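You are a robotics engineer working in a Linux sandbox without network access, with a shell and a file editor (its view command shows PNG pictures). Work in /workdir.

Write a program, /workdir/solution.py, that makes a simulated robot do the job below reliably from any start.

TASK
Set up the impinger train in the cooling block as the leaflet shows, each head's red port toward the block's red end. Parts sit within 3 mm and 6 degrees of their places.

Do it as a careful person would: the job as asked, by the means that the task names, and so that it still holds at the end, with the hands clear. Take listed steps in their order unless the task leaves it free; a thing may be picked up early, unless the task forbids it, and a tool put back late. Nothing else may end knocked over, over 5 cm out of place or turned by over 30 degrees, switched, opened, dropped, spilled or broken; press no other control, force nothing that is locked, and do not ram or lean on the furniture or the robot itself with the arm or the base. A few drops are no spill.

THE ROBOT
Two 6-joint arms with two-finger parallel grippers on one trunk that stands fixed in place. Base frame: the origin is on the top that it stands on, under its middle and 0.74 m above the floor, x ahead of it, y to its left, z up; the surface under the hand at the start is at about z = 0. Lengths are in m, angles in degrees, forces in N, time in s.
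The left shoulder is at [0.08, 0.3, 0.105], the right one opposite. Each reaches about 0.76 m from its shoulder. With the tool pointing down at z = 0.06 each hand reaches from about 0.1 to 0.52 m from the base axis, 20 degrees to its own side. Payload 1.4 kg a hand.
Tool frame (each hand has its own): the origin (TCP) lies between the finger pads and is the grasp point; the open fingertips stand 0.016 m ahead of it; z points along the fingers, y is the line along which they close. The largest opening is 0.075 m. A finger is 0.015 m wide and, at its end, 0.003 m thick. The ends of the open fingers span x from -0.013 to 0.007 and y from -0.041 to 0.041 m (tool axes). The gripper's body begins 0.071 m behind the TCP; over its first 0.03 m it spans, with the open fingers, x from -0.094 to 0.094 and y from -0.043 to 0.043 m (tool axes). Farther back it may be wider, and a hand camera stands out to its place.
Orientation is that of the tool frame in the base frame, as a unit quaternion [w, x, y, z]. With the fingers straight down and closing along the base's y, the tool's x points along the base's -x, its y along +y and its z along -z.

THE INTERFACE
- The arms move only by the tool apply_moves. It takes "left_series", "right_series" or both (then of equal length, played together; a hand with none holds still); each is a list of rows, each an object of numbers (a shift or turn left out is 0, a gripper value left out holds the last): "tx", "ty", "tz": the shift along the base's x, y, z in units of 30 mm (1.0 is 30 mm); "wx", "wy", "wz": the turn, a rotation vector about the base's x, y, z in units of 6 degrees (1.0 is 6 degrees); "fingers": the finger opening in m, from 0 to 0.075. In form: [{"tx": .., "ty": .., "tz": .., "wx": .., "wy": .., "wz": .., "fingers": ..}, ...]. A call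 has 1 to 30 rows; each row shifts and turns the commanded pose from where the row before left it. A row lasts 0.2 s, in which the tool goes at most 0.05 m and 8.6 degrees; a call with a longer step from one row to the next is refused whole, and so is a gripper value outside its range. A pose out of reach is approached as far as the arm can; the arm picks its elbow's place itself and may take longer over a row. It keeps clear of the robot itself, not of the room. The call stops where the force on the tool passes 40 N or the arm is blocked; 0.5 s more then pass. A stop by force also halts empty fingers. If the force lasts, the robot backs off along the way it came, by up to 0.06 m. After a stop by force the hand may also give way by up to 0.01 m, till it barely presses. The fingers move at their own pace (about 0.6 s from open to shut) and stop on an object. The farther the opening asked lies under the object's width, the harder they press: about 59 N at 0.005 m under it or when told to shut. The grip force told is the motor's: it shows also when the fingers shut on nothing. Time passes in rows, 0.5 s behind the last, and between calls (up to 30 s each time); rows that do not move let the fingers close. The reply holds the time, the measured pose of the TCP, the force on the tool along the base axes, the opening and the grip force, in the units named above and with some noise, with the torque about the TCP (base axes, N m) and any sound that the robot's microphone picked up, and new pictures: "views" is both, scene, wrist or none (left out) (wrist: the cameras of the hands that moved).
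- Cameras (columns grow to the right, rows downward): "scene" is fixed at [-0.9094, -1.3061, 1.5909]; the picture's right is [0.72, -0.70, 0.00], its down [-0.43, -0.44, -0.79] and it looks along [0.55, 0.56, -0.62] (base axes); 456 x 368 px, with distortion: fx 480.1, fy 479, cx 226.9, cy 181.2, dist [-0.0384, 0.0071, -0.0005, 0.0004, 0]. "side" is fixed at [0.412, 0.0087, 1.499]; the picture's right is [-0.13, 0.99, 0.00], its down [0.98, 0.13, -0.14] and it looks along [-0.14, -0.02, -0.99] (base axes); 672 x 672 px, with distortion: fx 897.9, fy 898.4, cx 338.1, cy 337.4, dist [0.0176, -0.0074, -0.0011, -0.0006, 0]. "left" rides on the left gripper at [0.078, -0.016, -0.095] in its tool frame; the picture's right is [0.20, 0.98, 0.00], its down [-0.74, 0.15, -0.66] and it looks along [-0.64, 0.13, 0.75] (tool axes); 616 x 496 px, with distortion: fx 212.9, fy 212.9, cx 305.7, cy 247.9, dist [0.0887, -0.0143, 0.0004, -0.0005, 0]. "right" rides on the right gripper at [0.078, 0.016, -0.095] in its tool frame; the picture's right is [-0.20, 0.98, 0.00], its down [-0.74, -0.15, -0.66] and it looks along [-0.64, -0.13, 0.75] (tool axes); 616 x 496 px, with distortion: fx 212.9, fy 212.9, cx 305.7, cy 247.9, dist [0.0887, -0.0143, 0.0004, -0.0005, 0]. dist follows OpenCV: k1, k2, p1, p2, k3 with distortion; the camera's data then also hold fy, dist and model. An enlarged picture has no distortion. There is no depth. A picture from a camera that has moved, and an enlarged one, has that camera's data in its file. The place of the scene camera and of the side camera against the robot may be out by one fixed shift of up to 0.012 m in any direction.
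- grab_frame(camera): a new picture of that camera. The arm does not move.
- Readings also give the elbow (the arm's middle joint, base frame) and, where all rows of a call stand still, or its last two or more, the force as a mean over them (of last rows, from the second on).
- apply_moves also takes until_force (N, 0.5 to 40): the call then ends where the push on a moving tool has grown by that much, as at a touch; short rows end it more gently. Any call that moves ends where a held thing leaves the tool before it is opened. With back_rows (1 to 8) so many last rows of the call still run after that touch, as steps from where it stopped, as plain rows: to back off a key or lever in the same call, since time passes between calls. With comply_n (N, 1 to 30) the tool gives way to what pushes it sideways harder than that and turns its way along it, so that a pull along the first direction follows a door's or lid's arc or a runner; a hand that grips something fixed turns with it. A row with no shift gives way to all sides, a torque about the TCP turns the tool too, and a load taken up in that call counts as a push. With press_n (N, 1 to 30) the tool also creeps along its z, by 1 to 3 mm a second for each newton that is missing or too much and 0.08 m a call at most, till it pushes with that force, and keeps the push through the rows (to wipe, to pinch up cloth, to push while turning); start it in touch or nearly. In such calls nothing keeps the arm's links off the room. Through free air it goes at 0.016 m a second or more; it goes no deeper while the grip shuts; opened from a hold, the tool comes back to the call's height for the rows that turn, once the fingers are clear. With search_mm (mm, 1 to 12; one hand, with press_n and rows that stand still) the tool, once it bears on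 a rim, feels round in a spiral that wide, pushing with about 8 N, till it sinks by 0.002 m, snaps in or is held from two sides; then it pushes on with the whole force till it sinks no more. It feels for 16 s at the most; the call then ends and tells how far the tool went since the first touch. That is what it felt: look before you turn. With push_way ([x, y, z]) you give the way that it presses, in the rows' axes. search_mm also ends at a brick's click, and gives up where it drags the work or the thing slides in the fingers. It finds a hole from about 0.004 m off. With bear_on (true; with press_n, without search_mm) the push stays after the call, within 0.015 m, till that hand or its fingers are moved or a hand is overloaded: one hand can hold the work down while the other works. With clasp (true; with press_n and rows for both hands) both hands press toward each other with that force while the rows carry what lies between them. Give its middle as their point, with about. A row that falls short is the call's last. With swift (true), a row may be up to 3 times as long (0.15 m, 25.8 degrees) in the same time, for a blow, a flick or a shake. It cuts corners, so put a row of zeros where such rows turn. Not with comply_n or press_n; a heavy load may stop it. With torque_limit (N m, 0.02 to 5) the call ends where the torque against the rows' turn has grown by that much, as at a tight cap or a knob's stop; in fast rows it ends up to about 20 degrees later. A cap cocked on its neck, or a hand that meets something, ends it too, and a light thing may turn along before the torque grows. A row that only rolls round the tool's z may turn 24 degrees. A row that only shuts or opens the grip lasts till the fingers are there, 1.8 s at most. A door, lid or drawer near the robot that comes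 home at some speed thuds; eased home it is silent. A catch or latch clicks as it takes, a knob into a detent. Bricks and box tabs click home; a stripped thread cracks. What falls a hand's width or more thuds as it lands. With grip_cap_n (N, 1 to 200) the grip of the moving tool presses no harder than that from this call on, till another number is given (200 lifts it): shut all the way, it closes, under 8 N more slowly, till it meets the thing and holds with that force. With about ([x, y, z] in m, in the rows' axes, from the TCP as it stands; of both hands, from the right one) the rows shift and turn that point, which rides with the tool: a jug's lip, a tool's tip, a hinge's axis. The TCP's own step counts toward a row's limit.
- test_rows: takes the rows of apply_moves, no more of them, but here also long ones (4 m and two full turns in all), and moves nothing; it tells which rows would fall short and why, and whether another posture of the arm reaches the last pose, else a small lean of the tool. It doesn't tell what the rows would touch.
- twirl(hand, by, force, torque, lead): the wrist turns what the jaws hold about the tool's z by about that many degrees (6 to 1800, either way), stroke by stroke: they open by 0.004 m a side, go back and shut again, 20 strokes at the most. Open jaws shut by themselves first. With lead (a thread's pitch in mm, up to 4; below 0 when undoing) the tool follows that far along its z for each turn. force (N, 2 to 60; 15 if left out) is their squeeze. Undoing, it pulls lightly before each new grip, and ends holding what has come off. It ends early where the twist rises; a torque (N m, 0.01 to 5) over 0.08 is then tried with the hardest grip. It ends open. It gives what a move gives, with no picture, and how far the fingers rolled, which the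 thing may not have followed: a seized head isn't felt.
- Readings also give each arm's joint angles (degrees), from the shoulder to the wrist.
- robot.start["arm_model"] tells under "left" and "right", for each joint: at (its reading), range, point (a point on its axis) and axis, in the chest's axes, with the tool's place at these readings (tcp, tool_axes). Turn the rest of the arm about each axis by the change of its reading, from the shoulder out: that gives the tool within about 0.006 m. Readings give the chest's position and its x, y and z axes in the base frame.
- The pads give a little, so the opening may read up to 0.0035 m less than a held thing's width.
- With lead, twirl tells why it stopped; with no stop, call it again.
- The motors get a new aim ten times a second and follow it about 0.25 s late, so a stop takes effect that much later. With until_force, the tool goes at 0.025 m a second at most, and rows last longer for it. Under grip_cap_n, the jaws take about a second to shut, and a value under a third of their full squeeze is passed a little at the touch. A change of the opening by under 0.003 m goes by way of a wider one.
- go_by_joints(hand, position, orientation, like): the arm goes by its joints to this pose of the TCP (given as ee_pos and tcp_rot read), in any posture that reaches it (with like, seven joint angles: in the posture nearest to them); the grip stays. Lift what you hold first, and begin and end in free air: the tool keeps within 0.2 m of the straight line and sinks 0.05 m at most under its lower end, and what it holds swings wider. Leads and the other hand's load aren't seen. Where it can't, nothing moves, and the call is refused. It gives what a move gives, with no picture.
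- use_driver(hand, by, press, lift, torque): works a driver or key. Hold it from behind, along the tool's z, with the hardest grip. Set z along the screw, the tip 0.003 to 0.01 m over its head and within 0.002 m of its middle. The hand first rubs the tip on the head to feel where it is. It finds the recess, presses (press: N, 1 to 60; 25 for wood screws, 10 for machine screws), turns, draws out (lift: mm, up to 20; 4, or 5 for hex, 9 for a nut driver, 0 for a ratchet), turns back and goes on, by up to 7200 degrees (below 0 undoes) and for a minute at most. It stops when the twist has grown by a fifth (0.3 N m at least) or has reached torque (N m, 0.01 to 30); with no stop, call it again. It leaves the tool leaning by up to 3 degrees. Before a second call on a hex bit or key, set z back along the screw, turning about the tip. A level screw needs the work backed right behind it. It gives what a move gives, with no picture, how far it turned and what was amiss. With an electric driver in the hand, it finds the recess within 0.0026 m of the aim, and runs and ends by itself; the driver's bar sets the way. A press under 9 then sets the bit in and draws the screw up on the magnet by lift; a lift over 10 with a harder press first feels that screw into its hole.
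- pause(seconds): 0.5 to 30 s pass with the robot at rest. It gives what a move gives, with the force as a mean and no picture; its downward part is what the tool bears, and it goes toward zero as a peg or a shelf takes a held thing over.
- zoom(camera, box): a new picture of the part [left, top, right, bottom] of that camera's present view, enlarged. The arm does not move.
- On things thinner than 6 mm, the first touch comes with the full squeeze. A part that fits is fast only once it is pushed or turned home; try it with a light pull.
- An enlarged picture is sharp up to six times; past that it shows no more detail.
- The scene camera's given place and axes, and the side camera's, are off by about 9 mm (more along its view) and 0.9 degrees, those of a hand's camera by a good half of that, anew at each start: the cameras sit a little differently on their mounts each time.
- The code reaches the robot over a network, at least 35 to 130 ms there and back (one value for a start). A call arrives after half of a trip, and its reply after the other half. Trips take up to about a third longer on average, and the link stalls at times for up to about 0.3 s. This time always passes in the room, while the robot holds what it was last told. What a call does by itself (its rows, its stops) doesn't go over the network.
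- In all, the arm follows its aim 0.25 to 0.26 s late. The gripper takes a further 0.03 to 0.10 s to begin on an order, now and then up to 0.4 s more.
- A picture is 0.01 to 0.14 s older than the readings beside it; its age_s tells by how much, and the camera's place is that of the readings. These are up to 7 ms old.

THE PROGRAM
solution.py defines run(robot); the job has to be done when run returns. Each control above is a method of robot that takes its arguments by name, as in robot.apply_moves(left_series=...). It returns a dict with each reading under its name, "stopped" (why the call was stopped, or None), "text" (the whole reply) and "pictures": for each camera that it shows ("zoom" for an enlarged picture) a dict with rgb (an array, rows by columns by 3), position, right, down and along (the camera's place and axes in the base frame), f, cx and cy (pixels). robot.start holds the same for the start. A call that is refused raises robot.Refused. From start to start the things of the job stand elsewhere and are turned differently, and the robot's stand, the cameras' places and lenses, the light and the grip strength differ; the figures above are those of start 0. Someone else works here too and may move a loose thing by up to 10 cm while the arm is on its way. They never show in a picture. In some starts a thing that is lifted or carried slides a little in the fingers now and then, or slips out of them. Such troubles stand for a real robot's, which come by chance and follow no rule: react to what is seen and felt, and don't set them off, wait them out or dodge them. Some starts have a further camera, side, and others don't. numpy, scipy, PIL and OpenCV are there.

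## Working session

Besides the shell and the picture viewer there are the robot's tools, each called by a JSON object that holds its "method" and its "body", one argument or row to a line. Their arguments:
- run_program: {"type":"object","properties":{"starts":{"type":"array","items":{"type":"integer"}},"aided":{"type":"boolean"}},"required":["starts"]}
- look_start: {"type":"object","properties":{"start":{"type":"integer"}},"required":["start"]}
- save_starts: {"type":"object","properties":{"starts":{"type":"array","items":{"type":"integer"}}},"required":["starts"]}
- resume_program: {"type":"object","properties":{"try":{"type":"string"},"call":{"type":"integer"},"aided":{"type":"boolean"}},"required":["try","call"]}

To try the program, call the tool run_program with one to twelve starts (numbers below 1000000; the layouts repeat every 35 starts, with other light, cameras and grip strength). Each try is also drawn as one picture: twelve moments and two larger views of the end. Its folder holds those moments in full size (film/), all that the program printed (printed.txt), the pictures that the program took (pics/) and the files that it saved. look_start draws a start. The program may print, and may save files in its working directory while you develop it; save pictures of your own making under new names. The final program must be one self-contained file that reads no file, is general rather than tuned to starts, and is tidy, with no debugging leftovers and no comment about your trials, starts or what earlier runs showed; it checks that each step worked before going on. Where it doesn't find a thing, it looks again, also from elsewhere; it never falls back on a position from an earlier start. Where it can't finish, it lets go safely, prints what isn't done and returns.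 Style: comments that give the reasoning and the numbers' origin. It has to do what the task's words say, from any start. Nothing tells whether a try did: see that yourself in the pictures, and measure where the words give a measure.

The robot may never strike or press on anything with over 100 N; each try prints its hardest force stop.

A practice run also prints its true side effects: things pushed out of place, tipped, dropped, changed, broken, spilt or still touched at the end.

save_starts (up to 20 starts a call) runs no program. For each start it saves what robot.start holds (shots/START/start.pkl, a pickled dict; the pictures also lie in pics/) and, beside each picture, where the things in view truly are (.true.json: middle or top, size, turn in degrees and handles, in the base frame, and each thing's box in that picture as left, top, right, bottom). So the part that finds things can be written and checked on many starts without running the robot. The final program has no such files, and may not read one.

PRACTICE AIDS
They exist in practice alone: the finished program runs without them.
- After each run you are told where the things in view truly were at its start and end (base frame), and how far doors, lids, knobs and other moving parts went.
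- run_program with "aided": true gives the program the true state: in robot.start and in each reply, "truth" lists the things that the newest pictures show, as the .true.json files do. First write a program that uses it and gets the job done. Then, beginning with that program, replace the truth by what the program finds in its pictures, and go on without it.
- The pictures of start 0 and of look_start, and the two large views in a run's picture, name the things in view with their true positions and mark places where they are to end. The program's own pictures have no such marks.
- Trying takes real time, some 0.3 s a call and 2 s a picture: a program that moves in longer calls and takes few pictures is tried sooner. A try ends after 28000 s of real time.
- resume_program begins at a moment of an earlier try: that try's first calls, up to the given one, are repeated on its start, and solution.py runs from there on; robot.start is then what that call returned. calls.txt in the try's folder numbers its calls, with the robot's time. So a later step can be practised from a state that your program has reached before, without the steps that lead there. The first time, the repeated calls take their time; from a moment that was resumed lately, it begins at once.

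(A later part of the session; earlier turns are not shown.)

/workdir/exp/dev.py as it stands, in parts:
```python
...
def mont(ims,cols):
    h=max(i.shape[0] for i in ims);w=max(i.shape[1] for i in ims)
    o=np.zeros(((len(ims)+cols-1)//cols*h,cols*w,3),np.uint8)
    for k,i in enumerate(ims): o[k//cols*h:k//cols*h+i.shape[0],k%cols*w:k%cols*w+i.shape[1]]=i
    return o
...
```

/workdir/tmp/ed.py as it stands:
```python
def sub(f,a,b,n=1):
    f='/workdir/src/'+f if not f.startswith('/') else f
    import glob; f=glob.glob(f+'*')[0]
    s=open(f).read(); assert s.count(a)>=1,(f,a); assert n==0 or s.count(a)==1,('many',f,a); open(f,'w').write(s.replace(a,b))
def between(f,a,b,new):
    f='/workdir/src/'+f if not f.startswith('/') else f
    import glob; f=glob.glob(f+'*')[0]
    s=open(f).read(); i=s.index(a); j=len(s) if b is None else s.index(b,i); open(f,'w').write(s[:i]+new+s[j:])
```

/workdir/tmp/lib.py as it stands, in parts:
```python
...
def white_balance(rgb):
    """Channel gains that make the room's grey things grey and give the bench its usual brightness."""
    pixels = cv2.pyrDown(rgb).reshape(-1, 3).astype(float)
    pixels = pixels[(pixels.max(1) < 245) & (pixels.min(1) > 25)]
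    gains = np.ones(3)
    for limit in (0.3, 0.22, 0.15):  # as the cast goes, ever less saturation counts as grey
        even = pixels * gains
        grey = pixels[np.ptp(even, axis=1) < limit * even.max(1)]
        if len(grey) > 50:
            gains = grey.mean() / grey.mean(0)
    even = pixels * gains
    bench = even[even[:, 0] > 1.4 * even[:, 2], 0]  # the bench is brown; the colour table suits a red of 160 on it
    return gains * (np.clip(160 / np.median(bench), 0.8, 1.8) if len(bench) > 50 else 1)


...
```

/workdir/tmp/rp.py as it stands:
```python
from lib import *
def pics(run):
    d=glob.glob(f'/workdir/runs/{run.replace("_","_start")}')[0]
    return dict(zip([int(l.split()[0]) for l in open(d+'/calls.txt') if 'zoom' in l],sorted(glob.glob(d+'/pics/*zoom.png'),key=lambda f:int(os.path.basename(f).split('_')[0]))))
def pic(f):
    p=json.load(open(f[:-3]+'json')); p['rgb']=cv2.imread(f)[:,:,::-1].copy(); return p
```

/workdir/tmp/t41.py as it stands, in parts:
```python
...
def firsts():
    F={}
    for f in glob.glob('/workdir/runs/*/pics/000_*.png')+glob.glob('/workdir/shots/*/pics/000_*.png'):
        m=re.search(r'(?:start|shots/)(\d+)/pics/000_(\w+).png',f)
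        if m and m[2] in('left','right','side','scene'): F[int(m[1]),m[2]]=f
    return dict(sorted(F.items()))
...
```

```bash
cd /workdir; cat tmp/t41.py; echo ----; cat tmp/t43.py; echo ----; grep -n "white_balance" src/*.py; wc -l src/*.py solution.py
```

```text
from rp import *
import re
def firsts():
    F={}
    for f in glob.glob('/workdir/runs/*/pics/000_*.png')+glob.glob('/workdir/shots/*/pics/000_*.png'):
        m=re.search(r'(?:start|shots/)(\d+)/pics/000_(\w+).png',f)
        if m and m[2] in('left','right','side','scene'): F[int(m[1]),m[2]]=f
    return dict(sorted(F.items()))
if __name__=='__main__':
    F=firsts(); print(len(F),len({k[0] for k in F}))
    G={k:white_balance(cv2.imread(f)[:,:,::-1].copy()) for k,f in F.items()}
    for cam in ('left','right','side','scene'):
        ks=[k for k in G if k[1]==cam]; g=np.array([G[k] for k in ks])
        w=np.log(g[:,2]/g[:,0]); t=np.log(g[:,1]**2/g[:,0]/g[:,2])/2
        print(cam,len(ks),'warm',np.percentile(w,[0,5,25,50,75,95,100]),'tint',np.percentile(t,[0,5,50,95,100]),'gain',np.percentile(g[:,1],[0,5,50,95,100]),[(ks[i][0],round(w[i],2)) for i in np.argsort(-w)[:5]])
----
from t41 import *
F=firsts(); T=pickle.load(open('headwhite.pkl','rb'))
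def wt(c): c=np.asarray(c,float); return np.stack([np.log(c[...,0]/c[...,2]),np.log(c[...,1]**2/c[...,0]/c[...,2])/2],-1)
def evaluate(fn):
    for cam in ('left','right','side','scene'):
        ks=[k for k in T if k[1]==cam]
        if not ks: continue
        r=np.array([wt(T[k][0]*fn(cv2.imread(F[k])[:,:,::-1].copy())) for k in ks])
        print(cam,len(ks),'warm',np.percentile(r[:,0],[0,10,50,90,100]),'sd %.3f'%r[:,0].std(),'tint',np.percentile(r[:,1],[0,50,100]),'sd %.3f'%r[:,1].std(),[(ks[i][0],round(float(r[i,0]),2)) for i in np.argsort(-abs(r[:,0]))[:4]])
if __name__=='__main__':
    print('raw'); evaluate(lambda im:np.ones(3)); print('now'); evaluate(white_balance)
    ims=[]
    for k in [(65,'left'),(70,'left'),(10,'left'),(63,'left'),(63,'side'),(8,'side'),(11,'right'),(0,'right')]:
        im=cv2.imread(F[k])[:,:,::-1].copy(); p=cv2.pyrDown(im).reshape(-1,3).astype(float); p=p[(p.max(1)<245)&(p.min(1)>25)]
        H=np.histogram2d(*wt(p).T[::-1],bins=[60,100],range=[[-.3,.3],[-.4,.8]])[0]; H=cv2.resize(np.clip(np.sqrt(H)*8,0,255).astype('u1'),(300,240),interpolation=0); H=np.dstack([H]*3)
        for c,col in [(1/white_balance(im),(255,0,0)),(np.ones(3),(0,0,255))]+([(T[k][0],(0,255,0))] if k in T else []):
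            a=wt(c); cv2.circle(H,(int((a[0]+.4)/1.2*300),int((a[1]+.3)/.6*240)),4,col,1)
        ims+=[cv2.resize(im,(300,240)),H]
    cv2.imwrite('o.png',mont(ims,4)[:,:,::-1])
----
src/45_search.py:7:def white_balance(rgb):
src/50_arm.py:40:        self.blank, self.gains, self.place = first["rgb"], white_balance(first["rgb"]), told_pose(first)
   213 src/10_geom.py
   246 src/20_shape.py
   246 src/30_things.py
    70 src/35_body.py
   223 src/40_fit.py
   180 src/45_search.py
   194 src/50_arm.py
   149 src/55_room.py
   469 src/60_bench.py
   344 src/70_plan.py
   510 src/80_job.py
  2812 solution.py
  5656 total
```

```bash
cd /workdir/tmp; cat > t44.py <<'E'
from t41 import *
F=firsts()
def wt(c): c=np.asarray(c,float); return np.stack([np.log(c[...,0]/c[...,2]),np.log(c[...,1]**2/c[...,0]/c[...,2])/2],-1)
P={}
for k,f in F.items():
    im=cv2.imread(f)[:,:,::-1].copy(); p=cv2.pyrDown(im).reshape(-1,3).astype(float); p=p[(p.max(1)<245)&(p.min(1)>25)]
    P[k]=(wt(1/white_balance(im)),np.percentile(wt(p)[:,0],[10,25,50,75,90,95]))
for cam in ('left','right','side','scene'):
    ks=[k for k in P if k[1]==cam]
    D=np.array([P[k][1]-P[k][0][0] for k in ks])
    print(cam,len(ks)); print(' med',np.median(D,0)); print(' sd ',D.std(0)); print(' min',D.min(0)); print(' max',D.max(0))
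    dev=abs(D-np.median(D,0))[:,4]
    print([(ks[i][0],np.round(D[i],2).tolist()) for i in np.argsort(-dev)[:6]])
E
python3 t44.py; sed -n 25,75p ../src/50_arm.py
```

```text
left 84
 med [-0.07 -0.    0.23  0.45  0.51  0.53]
 sd  [0.05 0.04 0.1  0.06 0.06 0.06]
 min [-0.44 -0.37 -0.1   0.04  0.09  0.11]
 max [-0.03  0.05  0.44  0.52  0.58  0.6 ]
[(70, [-0.44, -0.37, -0.1, 0.04, 0.09, 0.11]), (14, [-0.19, -0.1, 0.13, 0.31, 0.37, 0.39]), (1011, [-0.09, -0.02, 0.19, 0.34, 0.39, 0.41]), (33, [-0.15, -0.06, 0.16, 0.36, 0.41, 0.43]), (18, [-0.09, -0.01, 0.11, 0.52, 0.58, 0.6]), (10, [-0.06, -0.01, 0.2, 0.4, 0.45, 0.48])]
right 84
 med [-0.17 -0.04  0.04  0.42  0.51  0.54]
 sd  [0.07 0.03 0.06 0.05 0.04 0.04]
 min [-0.28 -0.21  0.01  0.25  0.28  0.31]
 max [-0.05  0.01  0.37  0.49  0.57  0.6 ]
[(1006, [-0.27, -0.21, 0.18, 0.25, 0.28, 0.31]), (7, [-0.14, -0.06, 0.05, 0.36, 0.42, 0.45]), (10, [-0.27, -0.06, 0.02, 0.28, 0.43, 0.48]), (1011, [-0.26, -0.05, 0.03, 0.26, 0.44, 0.48]), (1010, [-0.07, -0.02, 0.05, 0.49, 0.57, 0.6]), (14, [-0.28, -0.06, 0.02, 0.34, 0.44, 0.49])]
side 84
 med [-0.06 -0.01  0.05  0.39  0.46  0.5 ]
 sd  [0.03 0.02 0.06 0.05 0.04 0.04]
 min [-0.18 -0.13  0.    0.27  0.33  0.36]
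 max [-0.04  0.01  0.29  0.5   0.57  0.6 ]
[(7, [-0.18, -0.13, 0.02, 0.27, 0.33, 0.36]), (14, [-0.15, -0.08, 0.02, 0.27, 0.33, 0.37]), (33, [-0.17, -0.09, 0.09, 0.27, 0.35, 0.38]), (36, [-0.07, -0.02, 0.17, 0.5, 0.57, 0.6]), (39, [-0.13, -0.06, 0.06, 0.31, 0.39, 0.42]), (95, [-0.06, -0.0, 0.05, 0.48, 0.53, 0.55])]
scene 84
 med [-0.08 -0.02  0.04  0.4   0.48  0.51]
 sd  [0.03 0.01 0.02 0.1  0.03 0.03]
 min [-0.27 -0.09  0.    0.08  0.39  0.42]
 max [-0.04 -0.    0.12  0.5   0.56  0.59]
[(36, [-0.19, -0.09, 0.06, 0.32, 0.39, 0.42]), (15, [-0.07, -0.04, 0.02, 0.13, 0.39, 0.48]), (99, [-0.07, -0.03, 0.05, 0.5, 0.56, 0.59]), (9, [-0.05, -0.01, 0.07, 0.49, 0.54, 0.56]), (70, [-0.06, -0.02, 0.0, 0.13, 0.42, 0.46]), (2, [-0.12, -0.03, 0.05, 0.46, 0.53, 0.57])]


def told_pose(picture):
    return pose(squared_up(np.transpose([picture[axis] for axis in ("right", "down", "along")])), picture["position"])


class Camera:
    """A camera that is fixed in the room, or one that rides on an arm."""

    def __init__(self, robot, name, arms):
        self.robot, self.name, self.arms = robot, name, arms
        self.arm = next((arm for arm in arms if arm.side == name), None)
        first = robot.start["pictures"][name]
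        self.lens = np.array([[first["f"], 0, first["cx"]], [0, first.get("fy", first["f"]), first["cy"]], [0, 0, 1]])
        self.distortion = np.array(first.get("dist", np.zeros(5)), float)
        self.blank, self.gains, self.place = first["rgb"], white_balance(first["rgb"]), told_pose(first)

    def outlook(self, q=None):
        """What the camera would see (with its arm at q), without taking a picture."""
        postures = [q if arm is self.arm and q is not None else arm.q for arm in self.arms]
        place = self.place
        if self.arm:
            place = self.arm.chain.tool(postures[self.arms.index(self.arm)]) @ self.arm.mount
        robot = np.concatenate([arm.balls(q, arm.opening) for arm, q in zip(self.arms, postures)])
        # An enlarged picture has no distortion, which costs it up to a tenth of the field.
        return View(self.blank, self.lens[0, 0] * (1 + max(self.distortion[0], 0)), self.lens[:2, 2], place, robot)

    def look(self, points):
        """An enlarged picture that takes in these points, or None if they are out of sight."""
        outlook = self.outlook()
        local = apply(inverse(outlook.pose), points)
        flat = np.clip(local / np.maximum(local[:, 2:], 0.01), -1.5, 1.5) * [1, 1, 0] + EZ
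        pixels = cv2.projectPoints(flat, np.zeros(3), np.zeros(3), self.lens, self.distortion)[0][:, 0]
        low, high = np.clip([pixels.min(0) - 2, pixels.max(0) + 3], 0, outlook.size)
        if (high - low).min() < 8:
            return None
        half = outlook.size / 2 * max(((high - low) / outlook.size).max(), 1 / 6)  # six times is as sharp as it gets
        middle = np.clip((low + high) / 2, half, outlook.size - half)
        box = [int(round(edge)) for edge in np.r_[middle - half, middle + half]]
        picture = self.robot.zoom(camera=self.name, box=box)["pictures"]["zoom"]
        rgb = cv2.transform(picture["rgb"], np.diag(self.gains))
        view = View(rgb, picture["f"], (picture["cx"], picture["cy"]), self.place)
        view.screens, view.told = outlook.screens, told_pose(picture)
        view.camera = self  #DEBUG
        if self.arm:
            view.pose = self.arm.camera_pose(view.told)
        return view


class Arm:
    """An arm in true coordinates: its readings corrected by each joint's slip and by the shift of its foot."""
```

```bash
cd /workdir/tmp; cat > t45.py <<'E'
from t41 import *
F=firsts()
def wt(c): c=np.asarray(c,float); return np.stack([np.log(c[...,0]/c[...,2]),np.log(c[...,1]**2/c[...,0]/c[...,2])/2],-1)
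def wb2(rgb,limits=(0.3,0.22,0.15)):
    pixels = cv2.pyrDown(rgb).reshape(-1, 3).astype(float)
    pixels = pixels[(pixels.max(1) < 245) & (pixels.min(1) > 25)]
    cast = np.percentile(pixels[:, 0] / pixels[:, 2], 90) / 1.64
    gains = cast ** np.array([-0.5, 0, 0.5])
    for limit in limits:
        even = pixels * gains
        grey = pixels[np.ptp(even, axis=1) < limit * even.max(1)]
        if len(grey) > 50:
            gains = grey.mean() / grey.mean(0)
    even = pixels * gains
    bench = even[even[:, 0] > 1.4 * even[:, 2], 0]
    return gains * (np.clip(160 / np.median(bench), 0.8, 1.8) if len(bench) > 50 else 1)
I={k:cv2.imread(f)[:,:,::-1].copy() for k,f in F.items()}
G0={k:white_balance(im) for k,im in I.items()}
for limits in [(0.3,0.22,0.15),(0.22,0.15)]:
    G={k:wb2(im,limits) for k,im in I.items()}
    d={k:np.r_[wt(G0[k]/G[k]),np.log(G[k][1]/G0[k][1])] for k in I}
    D=np.array(list(d.values())); print(limits,np.percentile(D,[0,5,50,95,100],axis=0).round(3).tolist())
    worst=sorted(d,key=lambda k:-abs(d[k]).max())[:10]
    print([(k,d[k].round(2).tolist()) for k in worst])
ims=[]
for k in worst[:8]:
    ims+=[cv2.resize(cv2.transform(I[k],np.diag(g[k])),(300,240)) for g in (G0,G)]
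cv2.imwrite('o.png',mont(ims,4)[:,:,::-1])
E
python3 t45.py
```

```text
(0.3, 0.22, 0.15) [[-0.346, -0.05, -0.13], [-0.005, -0.003, -0.006], [0.0, 0.0, 0.0], [0.006, 0.001, 0.006], [0.028, 0.012, 0.024]]
[((70, 'left'), [-0.35, -0.05, -0.06]), ((1006, 'right'), [-0.23, -0.0, -0.13]), ((7, 'side'), [-0.12, -0.01, -0.11]), ((14, 'left'), [-0.1, -0.01, -0.07]), ((14, 'side'), [-0.06, -0.01, -0.05]), ((33, 'side'), [-0.05, -0.0, -0.04]), ((33, 'left'), [-0.04, -0.0, -0.03]), ((39, 'side'), [-0.03, -0.0, -0.03]), ((7, 'right'), [-0.03, -0.0, -0.01]), ((1, 'left'), [0.03, 0.0, 0.02])]
(0.22, 0.15) [[-0.373, -0.052, -0.132], [-0.014, -0.004, -0.014], [-0.0, -0.0, -0.0], [0.005, 0.001, 0.006], [0.01, 0.014, 0.013]]
[((70, 'left'), [-0.37, -0.05, -0.06]), ((1006, 'right'), [-0.23, 0.0, -0.13]), ((7, 'side'), [-0.12, -0.01, -0.12]), ((14, 'left'), [-0.1, -0.01, -0.08]), ((33, 'side'), [-0.08, -0.01, -0.06]), ((14, 'side'), [-0.07, -0.01, -0.06]), ((33, 'left'), [-0.06, -0.0, -0.04]), ((39, 'side'), [-0.05, -0.0, -0.03]), ((7, 'right'), [-0.04, -0.0, -0.02]), ((1011, 'left'), [-0.03, -0.0, -0.02])]
```

View /workdir/tmp/o.png

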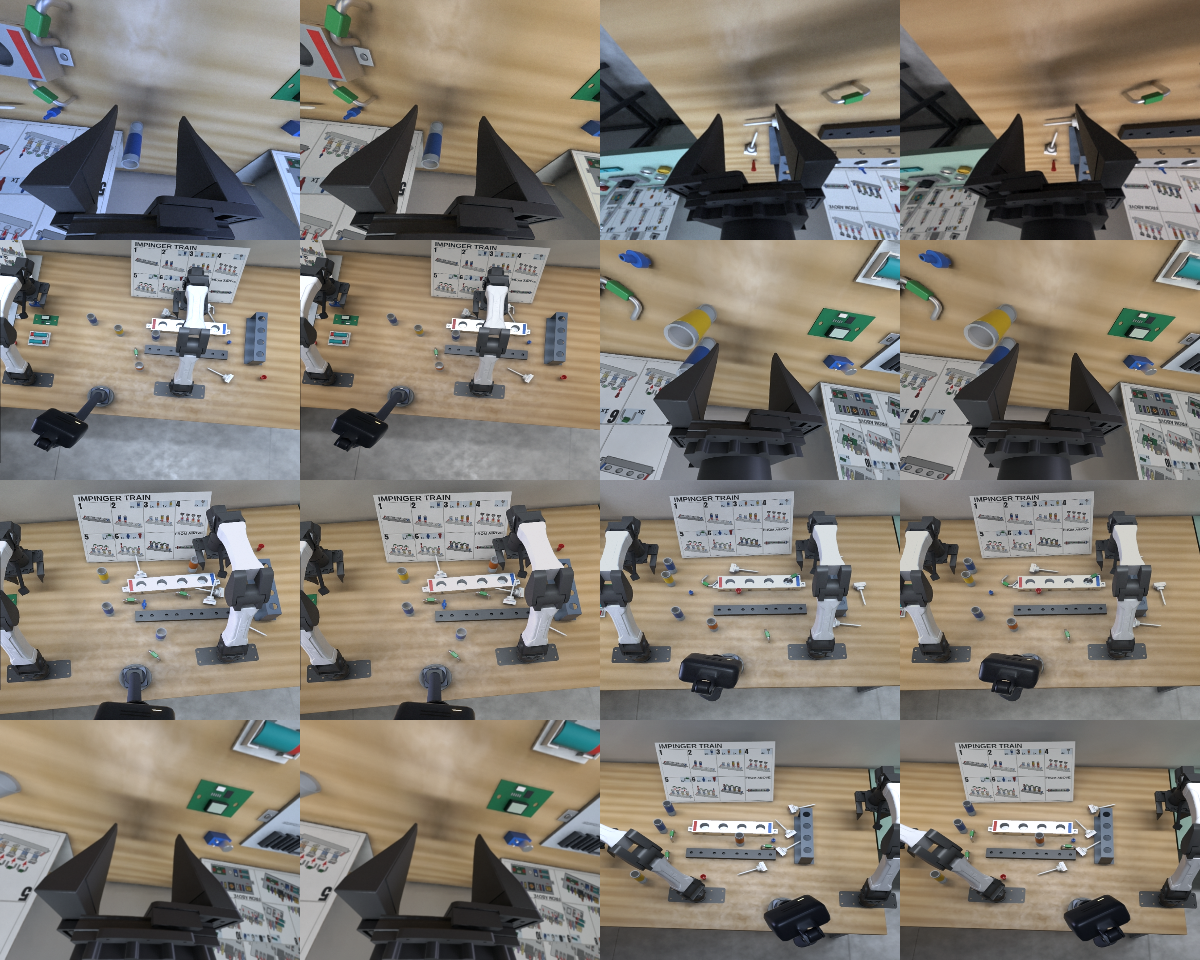

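```bash
cd /workdir/tmp; python3 - <<'E'
from ed import *
sub('45_','''    gains = np.ones(3)
    for limit in (0.3, 0.22, 0.15):  # as the cast goes, ever less saturation counts as grey
''','''    # The warmest tenth of the picture is the bench, whose red is 1.64 times its blue: that gives the rough cast.
    gains = (np.percentile(pixels[:, 0] / pixels[:, 2], 90) / 1.64) ** np.array([-0.5, 0, 0.5])
    for limit in (0.22, 0.15):  # as the cast goes, ever less saturation counts as grey
''')
E
cd ..; ls runs | tail -14; cat runs/*025*start81/printed.txt; cat runs/*025*start74/printed.txt; grep -n "holds the hand back" src/*.py
```

```text
024_start67
024_start68
025_start104
025_start70
025_start73
025_start74
025_start81
025_start84
025_start90
025_start92
025_start95
025_start96
025_start97
025_start99
Trying again: something holds the right hand back.
Trying again: something holds the right hand back.
Trying again: something holds the right hand back.
Trying again: something holds the right hand back.
Trying again: something holds the right hand back.
Trying again: the head has slid in the fingers.
The impinger train is set up.
Trying again: something holds the right hand back.
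Trying again: something holds the left hand back.
Trying again: the nipple lies otherwise than it seemed.
The impinger train is set up.
```

```bash
cd /workdir; sed -n 75,194p src/50_arm.py; cat tmp/tl.py tmp/pz.py
```

```text
    """An arm in true coordinates: its readings corrected by each joint's slip and by the shift of its foot."""

    def __init__(self, robot, side):
        self.robot, self.side, self.way = robot, side, 1 if side == "left" else -1
        self.told, self.chain = Chain(side, robot.start), Chain(side, robot.start)
        # The hand's camera in the tool frame, from the robot's description.
        right, along = [0.2029 * self.way, 0.9792, 0], [-0.6430, 0.1333 * self.way, 0.7542]
        self.told_mount = pose(squared_up(np.c_[right, np.cross(along, right), along]),
                               [0.0779, -0.0161 * self.way, -0.0949])
        self.palm = np.r_[PALM, CAMERA_CASE[:1] if side == "left" else CAMERA_CASE[1:]]
        self.mount = self.told_mount
        # What it holds, the tool's pose on that, and how wide that is between the fingers.
        self.load, self.grip, self.width = None, None, 0
        self.correct(np.zeros(6), np.zeros(3))
        self.take_in(robot.start)

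    def correct(self, slip, shift):
        self.slip, self.chain.foot = slip, self.told.foot + shift
        self.chain.low, self.chain.high = self.told.low + np.maximum(slip, 0), self.told.high + np.minimum(slip, 0)

    def realign(self, base):
        """Set the correction for the present posture, and let the load follow the hand."""
        self.chain.base = base
        if self.load:
            self.load.pose = self.tool @ inverse(self.grip)

    def take_in(self, reply):
        w, x, y, z = reply[self.side + "_tcp_rot"]
        self.reading = pose(Rotation.from_quat([x, y, z, w]).as_matrix(), reply[self.side + "_ee_pos"])
        self.opening = reply[self.side + "_width"]

    @property
    def q(self):
        return self.told.solve(self.reading)[0] + self.slip

    @property
    def tool(self):
        return self.chain.tool(self.q)

    @property
    def parked(self):
        """High up and turned outward, where it hides little of the bench."""
        return np.array([70 * self.way, -10, 85, 78, 0, 0]) * DEG

    def camera_pose(self, told):
        """Where the hand's camera truly is when a picture tells this pose."""
        return self.chain.tool(self.told.solve(told @ inverse(self.told_mount))[0] + self.slip) @ self.mount

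    def balls(self, q, opening, as_read=False):
        """The arm's bulk: its links from the foot out, its palm, its fingers."""
        links = self.told.links(q - self.slip) if as_read else self.chain.links(q)
        return np.concatenate([placed(links[..., k, :, :], balls) for k, balls in enumerate(LINKS)]
                              + [placed(links[..., 6, :, :], balls) for balls in (self.palm, jaw_balls(opening))], -2)

    def play(self, postures, opening=None):
        """One row to each posture. Rows count from the present reading, so a miss is made up by the next call."""
        tools = [self.reading, *self.told.tool(np.asarray(postures) - self.slip)]
        # A row's units are 30 mm and 6 degrees, and a call takes 30 rows.
        steps = [gap(a, b) / np.repeat([30 * MM, 6 * DEG], 3) for a, b in zip(tools, tools[1:])]
        rows = [dict(zip(("tx", "ty", "tz", "wx", "wy", "wz"), step.tolist())) for step in steps]
        if opening is not None:
            rows[0]["fingers"] = float(np.clip(opening, 0, WIDE_OPEN))
        for first in range(0, len(rows), 30):
            try:
                reply = self.robot.apply_moves(**{self.side + "_series": rows[first:first + 30]})
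            except self.robot.Refused as refusal:
                raise Trouble(f"the {self.side} arm refused a move: {refusal}") from refusal
            self.take_in(reply)
            self.realign(self.chain.base)
            if reply["stopped"]:
                raise Trouble(f"the {self.side} arm was stopped: {reply['stopped']}")

    def set_jaws(self, opening):
        self.play([self.q], opening)

    def follow(self, route, opening=None):
        """Go through the postures of a route, slowly at its corners: the arm lags and would cut them."""
        postures = []
        for a, b in zip([self.q, *route], route):
            tools = self.chain.tool(np.linspace(a, b, 11))
            steps = np.array([gap(*pair) for pair in zip(tools, tools[1:])])
            # 40 mm and 7.5 degrees stay safely under the 50 mm and 8.6 degrees that a row may have.
            rows = 10 * max(norm(steps[:, :3]).max() / (40 * MM), norm(steps[:, 3:]).max() / (7.5 * DEG))
            paces = np.r_[0.3, 0.65, np.ones(max(0, int(np.ceil(rows - 1.9)))), 0.65, 0.3]
            postures += [a + (b - a) * share for share in np.cumsum(paces) / paces.sum()]
        self.realign(pose())
        self.play(postures, opening)

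    def slide(self, *targets, pace=8 * MM):
        """Go straight to a tool pose, or through several."""
        tools = []
        for start, target in zip([self.tool, *targets], targets):
            step = gap(start, target)
            rows = int(np.ceil(max(norm(step[:3]) / pace, norm(step[3:]) / (3 * DEG), 0.1)))
            tools += [nudged(start, step * (k + 1) / rows) for k in range(rows)]
        postures, room = self.chain.solve(np.array(tools))
        if room[-1] < -6 * DEG:  # the limits in Chain.solve() have that much to spare
            raise Trouble(f"the {self.side} arm does not reach there")
        self.play(np.clip(postures, self.told.low + self.slip, self.told.high + self.slip))

    def wriggle(self, target, radius, pace):
        """Go to a tool pose in small level circles, a turn in six rows, so that a part finds its way off a rim."""
        step = gap(self.tool, target)
        rows = np.arange(1, norm(step[:3]) / pace + 5)
        swell = np.minimum(np.minimum(rows, rows[-1] - rows) / 3, 1)  # the circles grow and die down in three rows
        sway = axis_rot(2, rows * np.pi / 3)[:, 0] * radius * swell[:, None]
        self.slide(*[shifted(nudged(self.tool, step * min(row / (rows[-1] - 3), 1)), by)
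                     for row, by in zip(rows, sway)])

    def settle(self, target, within, tries=4):
        """Slide to a tool pose and make up for what the joints' friction leaves undone."""
        for before in range(tries):
            self.slide(target)
            miss = gap(self.tool, target)
            NOTE("    settle", miss / U6)
            if norm(miss[:3]) < within and norm(miss[3:]) < 1.5 * DEG:
                return
            # Soft joints leave up to a centimetre of a long move undone, and less of a short one.
            if norm(miss[:3]) > (8 if before else 13) * MM:
                raise Trouble(f"something holds the {self.side} hand back")
import sys,glob,json,re
import numpy as np
d=glob.glob(f'/workdir/runs/{sys.argv[1].replace("_","_start")}')[0]
rows=[l.split() for l in open(d+'/calls.txt')]
out='';last=-1
for r in rows:
    n,t=int(r[0]),float(r[1])
    if n%100==1: out+=f'\n{n:4d} {t:5.0f} '
    out+='z' if r[3]=='zoom' else '.'
print(out)
import sys,glob,json,cv2,os
import numpy as np
W,cols=int(sys.argv[1]),int(sys.argv[2]); ims=[]
for a in sys.argv[3:]:
    if '_' in a: d=glob.glob(f'/workdir/runs/{a.replace("_","_start")}')[0]; tag=a.split('_')[1]; M=dict(zip([int(l.split()[0]) for l in open(d+'/calls.txt') if 'zoom' in l],sorted(int(os.path.basename(f).split('_')[0]) for f in glob.glob(d+'/pics/*zoom.png')))); continue
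    lo,_,hi=a.partition('-')
    for n in range(int(lo),int(hi or lo)+1):
        f=f'{d}/pics/{M.get(n,-1):03d}_zoom.png'
        if os.path.exists(f):
            im=cv2.imread(f); k=min(W/im.shape[1],W*.8/im.shape[0]); im=cv2.resize(im,None,fx=k,fy=k,interpolation=cv2.INTER_AREA)
            im=np.clip(im*min(1.6,150/max(np.percentile(im[...,2],60),1)),0,255).astype('u1')
            for c,t in (((0,0,0),3),((0,255,255),1)): cv2.putText(im,f'{tag}:{n}',(3,14),0,.45,c,t)
            ims.append(im)
h=int(W*.8)+1; o=np.zeros(((len(ims)+cols-1)//cols*h,cols*W,3),'u1')
for k,i in enumerate(ims): o[k//cols*h:k//cols*h+i.shape[0],k%cols*W:k%cols*W+i.shape[1]]=i
cv2.imwrite('/workdir/tmp/o.png',o)
```

```bash
cd /workdir; cat src/80_job.py | head -330
```

```text
# ---------------------------------------------------------------------------
# The job
# ---------------------------------------------------------------------------

ASTRAY, ASKEW = 2 * MM, 4 * DEG  # two thirds of what the task allows, which leaves room for the error of measuring


def sits(part, seat):
    """Whether a part is home and upright. The holes leave only a head free to face any way."""
    return norm(part.pose[:3, 3] - seat[:3, 3]) < ASTRAY and angle_between(part.pose[:3, 2], seat[:3, 2]) < ASKEW


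class Job:
    """Does one thing at a time, each chosen from what is known at that moment, and checks it."""

    def __init__(self, robot):
        self.bench = Bench(robot)
        self.planner, self.train, self.finished = None, [], False
        self.within_reach = set()  # loose parts that the train will not wall in
        self.revisited = None  # the part that has just been looked at from elsewhere
        self.unfound = 0  # how many things the last survey left missing
        self.twists = collections.Counter()  # how often each head has been turned
        self.trying = None  # the tool pose that is to blame if the present step fails

    # -- Measuring at the hand -----------------------------------------------

    def look_again(self, arm, body, hold):
        """Measure a part that is about to be taken, and whatever the fingers will come close to."""
        bench, camera = self.bench, self.bench.camera_of(arm)
        hand = arm.balls(arm.chain.solve(hold.tool)[0], hold.opening)[Room.ARM:]
        if clearance(hand, self.train).min() < 10 * MM:
            self.take_bearings(arm, around(body.corners, 50 * MM), self.train, SURE)
        for thing in bench.others(body, *self.train):
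            if thing.kind not in (MAST, FOOT_PLATE, LEAFLET) and clearance(hand, [thing]).min() < 8 * MM:
                view = camera.look(around(thing.corners, 10 * MM))
                if not view:
                    continue
                fixture, others = thing.kind not in PARTS, bench.others(thing)
                merit, seen = bench.best_fit([thing.at(thing.pose)], [view], others, 6 * MM, tracked=fixture)
                NOTE("  neighbour", thing.kind.name, merit, seen and gap(thing.pose, seen.pose) / U6, seen and SHOW(view, [seen], "nb", bench.others(thing)))
                if merit > (0.55 if fixture else SURE):
                    thing.pose = seen.pose
        view = camera.look(around(body.corners, 20 * MM))
        views = [view] + bench.views_of([body], 1, 15 * MM, skip=[camera])
        merit, seen = bench.make_out(body.kind, views, body.middle, bench.others(body), body) if view else (0, None)
        NOTE("  again", merit, seen and gap(body.pose, nearest_alike(seen, body.pose)) / U6, seen and [SHOW(v, [seen], "again %.2f" % merit, bench.others(body)) for v in views])
        if merit > 0.8 * SURE:
            body.pose = nearest_alike(seen, body.pose)
        elif body is not self.revisited:  # else a look from elsewhere has just shown it, and has to do
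            self.revisited = body
            bench.revisit(body)
            raise Surprise(f"the {body.kind.name} was not where it had been")

    def refit(self, arm, part, views, likely=()):
        """Fit a part that is in its hole, or in the fingers. Returns whether the views show it.

        In the fingers it may have slid along the pads or swung about the line of
        the grip. Ever larger slips are tried till one explains the pictures.
        """
        bench, best, held = self.bench, (0, None), arm.load is part
        frame = arm.tool @ pose(position=EZ * 8 * MM) if held else pose(position=part.middle)
        free = np.array([5, 1.5, 5, 1.5, 10, 1.5] if held else [2, 2, 4, 3, 3, 6])  # mm and degrees, in that frame
        axes = np.kron(np.eye(2), frame[:3, :3])
        usual = free * np.repeat([0.7 * MM, 1.3 * DEG], 3)
        rounds = [bench.rng.normal(size=(10 if spread else 1, 6)) * usual * spread for spread in (0, 0.6, 1.5, 3)]
        rounds.append(np.outer(np.linspace(-90, 90, 16) * DEG, np.eye(6)[4]))
        for slips in rounds:
            places = [frame @ nudged(pose(), slip) @ inverse(frame) @ part.pose for slip in slips] + list(likely)
            for place in places:
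                merit, seen = bench.best_fit([part.at(place)], views, bench.others(part), 5 * MM,
                                             axes @ doubt(free[:3], free[3:]) @ axes.T, tracked=True)
                # The farther it is said to have gone, the better the picture has to bear that out.
                merit -= 0.15 * ramp(norm(seen.middle - part.middle), 5 * MM, 20 * MM) if seen else 0
                best = (merit, seen) if merit > best[0] + 0.04 else best
            if best[0] > SURE + 0.1 * (len(slips) == 1):
                break
        NOTE("  refit", len(slips), best[0], best[1] and gap(inverse(frame) @ part.pose, inverse(frame) @ nearest_alike(best[1], part.pose)) / U6, best[1] and len(views) == 1 and SHOW(views[0], [best[1]], "load %.2f" % best[0], bench.others(part)))
        if best[0] > 0.55:
            part.pose = nearest_alike(best[1], part.pose)
            if held:
                arm.grip = inverse(part.pose) @ arm.tool
        return best[0] > 0.55

    def find_load(self, arm, hold=None):
        """See how the part lies in the fingers now, and whether a Hold that was planned for it still suits."""
        if arm.opening < 1.5 * MM:
            raise Surprise(f"the {arm.load.kind.name} has slipped out")
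        view = self.bench.camera_of(arm).look(around(arm.load.corners, 15 * MM))
        if view:
            self.refit(arm, arm.load, [view])
        if hold and differ(hold.tool, hold.place @ arm.grip, 7 * MM, 10 * DEG):
            raise Surprise(f"the {arm.load.kind.name} has slid in the fingers")

    def locate(self, view, members):
        """Correct where a picture was taken from, by members of the train in it. Returns how well it shows them."""
        start, best = view.pose, (0, view.pose)
        for shift in [np.zeros(3), *around(np.zeros(3), 6 * MM)]:
            view.pose = shifted(start, shift)
            found = fit(members, [view], {view: doubt(3, 0.3)}, self.bench.things, 7 * MM)
            share = np.concatenate([[0], *(edges.agreement() / edges.body.kind.crisp for edges in found)]).mean()
            best = (share, view.pose) if share > best[0] + 0.05 else best
            if best[0] > SURE:
                break
        view.pose = best[1]
        view.share = best[0]  #DEBUG
        return best[0]

    def take_bearings(self, arm, points, members, least=0.45):
        """Look at some points, and correct the arm's place against the train. Returns the view, or None."""
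        view = self.bench.camera_of(arm).look(points)
        arm_in_view = view and inverse(view.pose) @ arm.chain.base
        if not view or self.locate(view, members) < least:
            NOTE("  unlocated", view and view.share, view and SHOW(view, members, "bearings", self.bench.things))
            return None
        if least > 0.45: NOTE("  bearings", view.share, gap(arm.tool, view.pose @ arm_in_view @ inverse(arm.chain.base) @ arm.tool) / U6, SHOW(view, members, "bearings", self.bench.things))
        arm.realign(view.pose @ arm_in_view)
        return view

    def find_facing(self, head, views):
        """Fit how a seated head is turned: a push on its ports or on a corner may have turned it."""
        tie, others = doubt(0.3, [0.1, 0.1, 8]), self.bench.others(head)
        merit, seen = self.bench.best_fit([head.at(head.pose)], views, others, 4 * MM, tie, tracked=True)
        options = [head.at(head.pose @ pose(turn)) for turn in (ROUND if merit < SURE else TWOFOLD)[1:]]
        other_merit, other = self.bench.best_fit(options, views, others, 4 * MM, tie, tracked=True)
        merit, seen = (other_merit, other) if other_merit > merit + 0.15 else (merit, seen)
        if merit > 0.5:
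            head.pose = seen.pose

    def measure(self, arm, part, step):
        """Measure a part against what it goes into, and the arm against both."""
        bench, camera, hosts = self.bench, self.bench.camera_of(arm), step.hosts(self.train)
        mouths = around(step.openings(self.train), 0.5 * part.shape.radius + 25 * MM)
        points = np.r_[around(part.corners, 6 * MM), mouths]
        members = [member for member in self.train if member is not part and member.distance(points).min() < 25 * MM]
        own = self.take_bearings(arm, points, members)
        if not own:
            raise Trouble(f"the place of the {part.kind.name} is not to be seen")
        arm_in_view = inverse(own.pose) @ arm.chain.base
        views = [own] + [view for view in bench.views_of([part], 2, points=points, skip=[camera])
                         if self.locate(view, members) > 0.45]
        for head in hosts + [part] * (part in self.train):
            if head.kind is HEAD:
                self.find_facing(head, views)
        seated = pose(part.pose[:3, :3], step.seat(self.train)[:3, 3])
        if not self.refit(arm, part, views, [] if arm.load else [seated]):
            NOTE("  unmeasured", [v.camera.name + SHOW(v, [part, *members], "measure", bench.things) for v in views])
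            raise Trouble(f"the {part.kind.name} could not be measured against its place")
        # A bottle has a third of a millimetre of play in its well, which its top shows fivefold.
        free = {host: doubt([0.7, 0.7, 0.1], [0.3, 0.3, 2]) for host in hosts if host is not bench.block}
        free |= {part: doubt(2, 3)} | {view: doubt(3, 0.3) for view in views}
        fit([part, *members], views, free, bench.things, 2.5 * MM)
        found = [e for b in [part, *hosts] for v in views if (e := Edges(b, v, bench.things, 0.9 * MM)).count > 5]  #DEBUG
        place = part.pose
        arm.realign(own.pose @ arm_in_view)
        if arm.load:
            part.pose, arm.grip = place, inverse(place) @ arm.tool
        NOTE("  measure", np.array([support(found, body)[0] / body.kind.crisp for body in [part, *hosts]]), np.array([v.share for v in views]), "off", gap(step.seat(self.train), part.pose)[:3] / MM, "tilt %.1f" % (angle_between(part.pose[:3, 2], EZ) / DEG), "arm", gap(inverse(arm.chain.base) @ arm.tool, arm.tool)[:3] / MM, "yaw", np.array([self.planner.askew(h) for h in [part, *hosts] if h.kind is HEAD]) / DEG, " ".join(v.camera.name + SHOW(v, [part, *members], "measure", bench.things) for v in views))

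    def check(self, part, step):
        """Whether a part sits in its place; a no has to hold from several sides. None if no side shows it."""
        bench, verdict = self.bench, None
        for tries, arm in enumerate(bench.nearest_arms(part.middle) * 2):
            outlook = bench.camera_of(arm).outlook()
            mouths = around(step.openings(self.train) + EZ * 15 * MM, 25 * MM)
            in_sight = outlook.holds(outlook.project(mouths)) & ~outlook.blocked(mouths)
            with contextlib.suppress(Trouble):
                if tries or not in_sight.all() or norm(outlook.eye - part.middle) > 0.35:
                    bench.take_vantage(arm, mouths, 0.18, 0.3, [part, *step.hosts(self.train)])
                self.measure(arm, part, step)
                verdict = bool(sits(part, step.seat(self.train)))
                if verdict:
                    break
        return verdict

    def true_up(self):
        """The holes fix the train better than a picture does: keep only the heads' facing from what was measured."""
        for step, part in zip(STEPS, self.train[1:]):
            part.pose = step.seat(self.train) @ pose(axis_rot(2, self.planner.askew(part) * (part.kind is HEAD)))

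    # -- Taking and leaving --------------------------------------------------

    def approach(self, body, hold, tools):
        """Go to the last of some tool poses that a hand is to work through, with the other arm clear of them all.

        Returns the Hold with as wide an opening as the neighbours allow: the hand strays by some millimetres.
        """
        arm, room, self.trying = hold.arm, self.bench.room(hold.arm, self.bench.others(body)), hold.tool
        q = arm.chain.solve(np.array(tools))[0]
        things, bench = np.min(room.for_arm(q, hold.opening), axis=1) - 0.5 * MM
        for play in np.array([6.5, 8, 10, 12]) * MM:
            opening = min(hold.width + 2 * play, WIDE_OPEN)
            if (np.min(room.for_arm(q, opening), axis=1) > [min(things, play), min(bench, 4 * MM)]).all():
                hold = hold._replace(opening=max(opening, hold.opening))
        self.bench.make_way(arm, q, hold.opening)
        self.bench.travel(arm, q[-1], None if arm.load else hold.opening)
        return hold

    def close_on(self, body, hold, tool):
        """Go in along the fingers, in stages that keep them on their line, and grip. The opening tells if it took."""
        arm = hold.arm
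        try:
            arm.settle(arm.chain.backed(tool, 0.75 * BACK_OFF), 1.5 * MM)
            arm.settle(arm.chain.backed(tool, 4 * MM), 8 * MM, tries=1)
            for shallower in (0, 3 * MM):
                arm.settle(arm.chain.backed(tool, shallower), 1 * MM, tries=2)
                arm.set_jaws(0)
                NOTE("  width", arm.opening / MM, gap(tool, arm.tool) / U6)
                if shallower or arm.opening < hold.width + 2.5 * MM:
                    break
                arm.set_jaws(hold.opening)  # the tips have caught a wider part of it
            if not -4.5 * MM < arm.opening - hold.width < 2.5 * MM:  # the pads give by up to 3.5 mm
                raise Trouble(f"the fingers did not close on the {body.kind.name} as they should")
        except Trouble:
            self.let_go(arm, hold.opening)
            raise

    def let_go(self, arm, opening):
        arm.load = None
        arm.set_jaws(opening)
        arm.slide(arm.chain.backed(arm.tool))

    def take(self, body, hold):
        """Pick a part up. It is measured again from just over it, since someone may have moved it meanwhile."""
        arm, grip = hold.arm, inverse(body.pose) @ hold.tool
        NOTE("TAKE", body.kind.name, body.middle / MM, arm.side, "cost %.2f w %.0f" % (hold.cost, hold.width / MM), np.round(arm.chain.solve(hold.tool)[0] / DEG), hold.way_out[-1] / MM)
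        lifted = arm.chain.moved(hold.tool, hold.way_out)
        hold = self.approach(body, hold, [*lifted, *arm.chain.way_back(hold.tool)])
        self.look_again(arm, body, hold)
        tool = body.pose @ grip
        way_in = arm.chain.solve(arm.chain.way_back(tool))[0]
        room = self.bench.room(arm, self.bench.others(body)).for_arm(way_in, hold.opening)[0]
        if differ(hold.tool, tool, 15 * MM, 15 * DEG) or room[:2].min() < -self.bench.slack:
            raise Surprise(f"the {body.kind.name} lies otherwise than it seemed")
        self.revisited = None
        self.close_on(body, hold, tool)
        # Fingers that came askew have turned the part to the nearest plain grip.
        plain = (body.kind.alike[:, None] @ body.kind.grips).reshape(-1, 4, 4)
        nearest = plain[np.square((plain - grip) * [1, 1, 1, 30]).sum((1, 2)).argmin()]  # 1 mm weighs like 1 degree
        closing = grip[:3, :3].T @ nearest[:3, 1]
        arm.grip = inverse(body.pose) @ arm.tool @ about_pads(rot(np.cross(EY, closing)))
        arm.load, arm.width = body, hold.width
        arm.slide(*arm.chain.moved(arm.tool, hold.way_out))
        self.find_load(arm)

    def carry(self, hold):
        """Bring a held part over its place, and see that it has not slid on the way. Returns like approach()."""
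        arm = hold.arm
        lifted = arm.chain.moved(hold.tool, hold.way_out)
        hold = self.approach(arm.load, hold, [*arm.chain.way_back(hold.tool), *lifted])
        self.find_load(arm, hold)
        return hold

    def put_down(self, hold):
        """Leave a held part on the bench, and see where it has come to rest."""
        arm, part = hold.arm, hold.arm.load
        NOTE("DOWN", part.kind.name, hold.place[:3, 3] / MM, "cost %.2f" % hold.cost, np.round(arm.chain.solve(hold.tool)[0] / DEG))
        hold = self.carry(hold)
        arm.settle(shifted(hold.place @ arm.grip, 6 * MM * EZ), 1.5 * MM)
        arm.slide(hold.place @ arm.grip, pace=3 * MM)
        self.let_go(arm, hold.opening)
        self.bench.revisit(part)

    def insert(self, hold, step):
        """Put a held part into its place, let go, and check that it sits."""
        arm, part = hold.arm, hold.arm.load
        facing = inverse(step.seat(self.train)) @ hold.place
        NOTE("INSERT", len(self.train), part.kind.name, "cost %.2f" % hold.cost, "facing %.0f" % (rotvec(facing[:3, :3])[2] / DEG), np.round(arm.chain.solve(hold.tool)[0] / DEG))

        def over_seat(height):
            return step.seat(self.train) @ facing @ pose(position=EZ * height)

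        def aim():
            """How far the ends that go into the mouths are to the side of them, and how much the part leans."""
            ends = apply(inverse(over_seat(step.enters)), step.openings(self.train))
            off = (apply(part.pose, ends) - step.openings(self.train)) @ self.train[0].pose[:3, :2]
            return norm(off).max(), angle_between(part.pose[:3, 2], self.train[0].pose[:3, 2])

        hold = self.carry(hold)
        # A head's thin tip has 11 mm of play in the bottle, so it may go in unseen.
        if sees_mouth(arm, arm.tool, step.openings(self.train)[0]):
            self.measure(arm, part, step)
        try:
            arm.settle(over_seat(step.clears + 9 * MM) @ arm.grip, 2.5 * MM)
            for attempt in range(4):
                arm.settle(over_seat(step.enters + 5 * MM) @ arm.grip, 1.2 * MM)
                if attempt % 2 == 0:  # the other hand's camera tells what this one cannot: the distance
                    points = np.r_[around(step.openings(self.train) + EZ * 8 * MM, 8 * MM), [part.middle]]
                    self.bench.take_vantage(self.bench.other_arm(arm), points, 0.18, 0.35,
                                            [part, *step.hosts(self.train)], helping=True)
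                for _ in range(3):
                    self.measure(arm, part, step)
                    NOTE("  aim", aim()[0] / MM, aim()[1] / DEG)
                    close = aim()[0] < 2 * MM and aim()[1] < 2 * DEG  # so small a move can go by the readings
                    arm.settle(over_seat(step.enters + 3 * MM) @ arm.grip, 1 * MM, tries=2)
                    if close:
                        break
                # Aim 7 mm into the hole. A part on the rim holds the soft arm up, and the readings show that.
                entered = over_seat(step.enters - 7 * MM) @ arm.grip
                arm.wriggle(entered, (1.5 + 0.5 * attempt) * MM, 0.5 * MM)
                NOTE("  in", gap(entered, arm.tool) / U6, DEV["last"][arm.side + "_contact_force"])
                if gap(entered, arm.tool)[2] < 3 * MM:
                    break
            else:
                raise Trouble(f"the {part.kind.name} caught on the rim")
            # Aiming 4 mm too deep presses it home with a few newtons.
            arm.wriggle(over_seat(-4 * MM) @ arm.grip, 1 * MM, 1.5 * MM)
        except Trouble:
            arm.slide(shifted(arm.tool, EZ * gap(part.pose, over_seat(step.clears + HOVER))[2]))
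            raise
        NOTE("  home", gap(over_seat(0) @ arm.grip, arm.tool) / U6, DEV["last"][arm.side + "_contact_force"], DEV["last"]["text"][-150:].replace("\n", "|") if "sound" in DEV["last"]["text"] else "")
        self.let_go(arm, hold.opening)
        self.measure(arm, part, step)
        if not sits(part, step.seat(self.train)):
            raise Trouble(f"the {part.kind.name} does not sit properly")
        self.train.append(part)

    def turn(self, head, hold):
        """Turn a head where it sits."""
        arm, step, grip = hold.arm, STEPS[self.train.index(head) - 1], inverse(head.pose) @ hold.tool
        NOTE("TURN", self.train.index(head), arm.side, "from %.0f by %.0f cost %.2f w %.0f" % (self.planner.askew(head) / DEG, hold.way_out / DEG, hold.cost, hold.width / MM), np.round(arm.chain.solve(hold.tool)[0] / DEG))
        self.twists[head] += 1
        arc = hold.place @ pose(axis_rot(2, np.linspace(0, -hold.way_out, 13))) @ grip
        hold = self.approach(head, hold, [*arm.chain.way_back(arc[0]), *arc, *arm.chain.way_back(hold.tool)])
        self.measure(arm, head, step)
        if differ(hold.tool, head.pose @ grip, 10 * MM, 10 * DEG):
            raise Surprise("the head faces otherwise than it seemed")
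        self.close_on(head, hold, head.pose @ grip)
        try:
```

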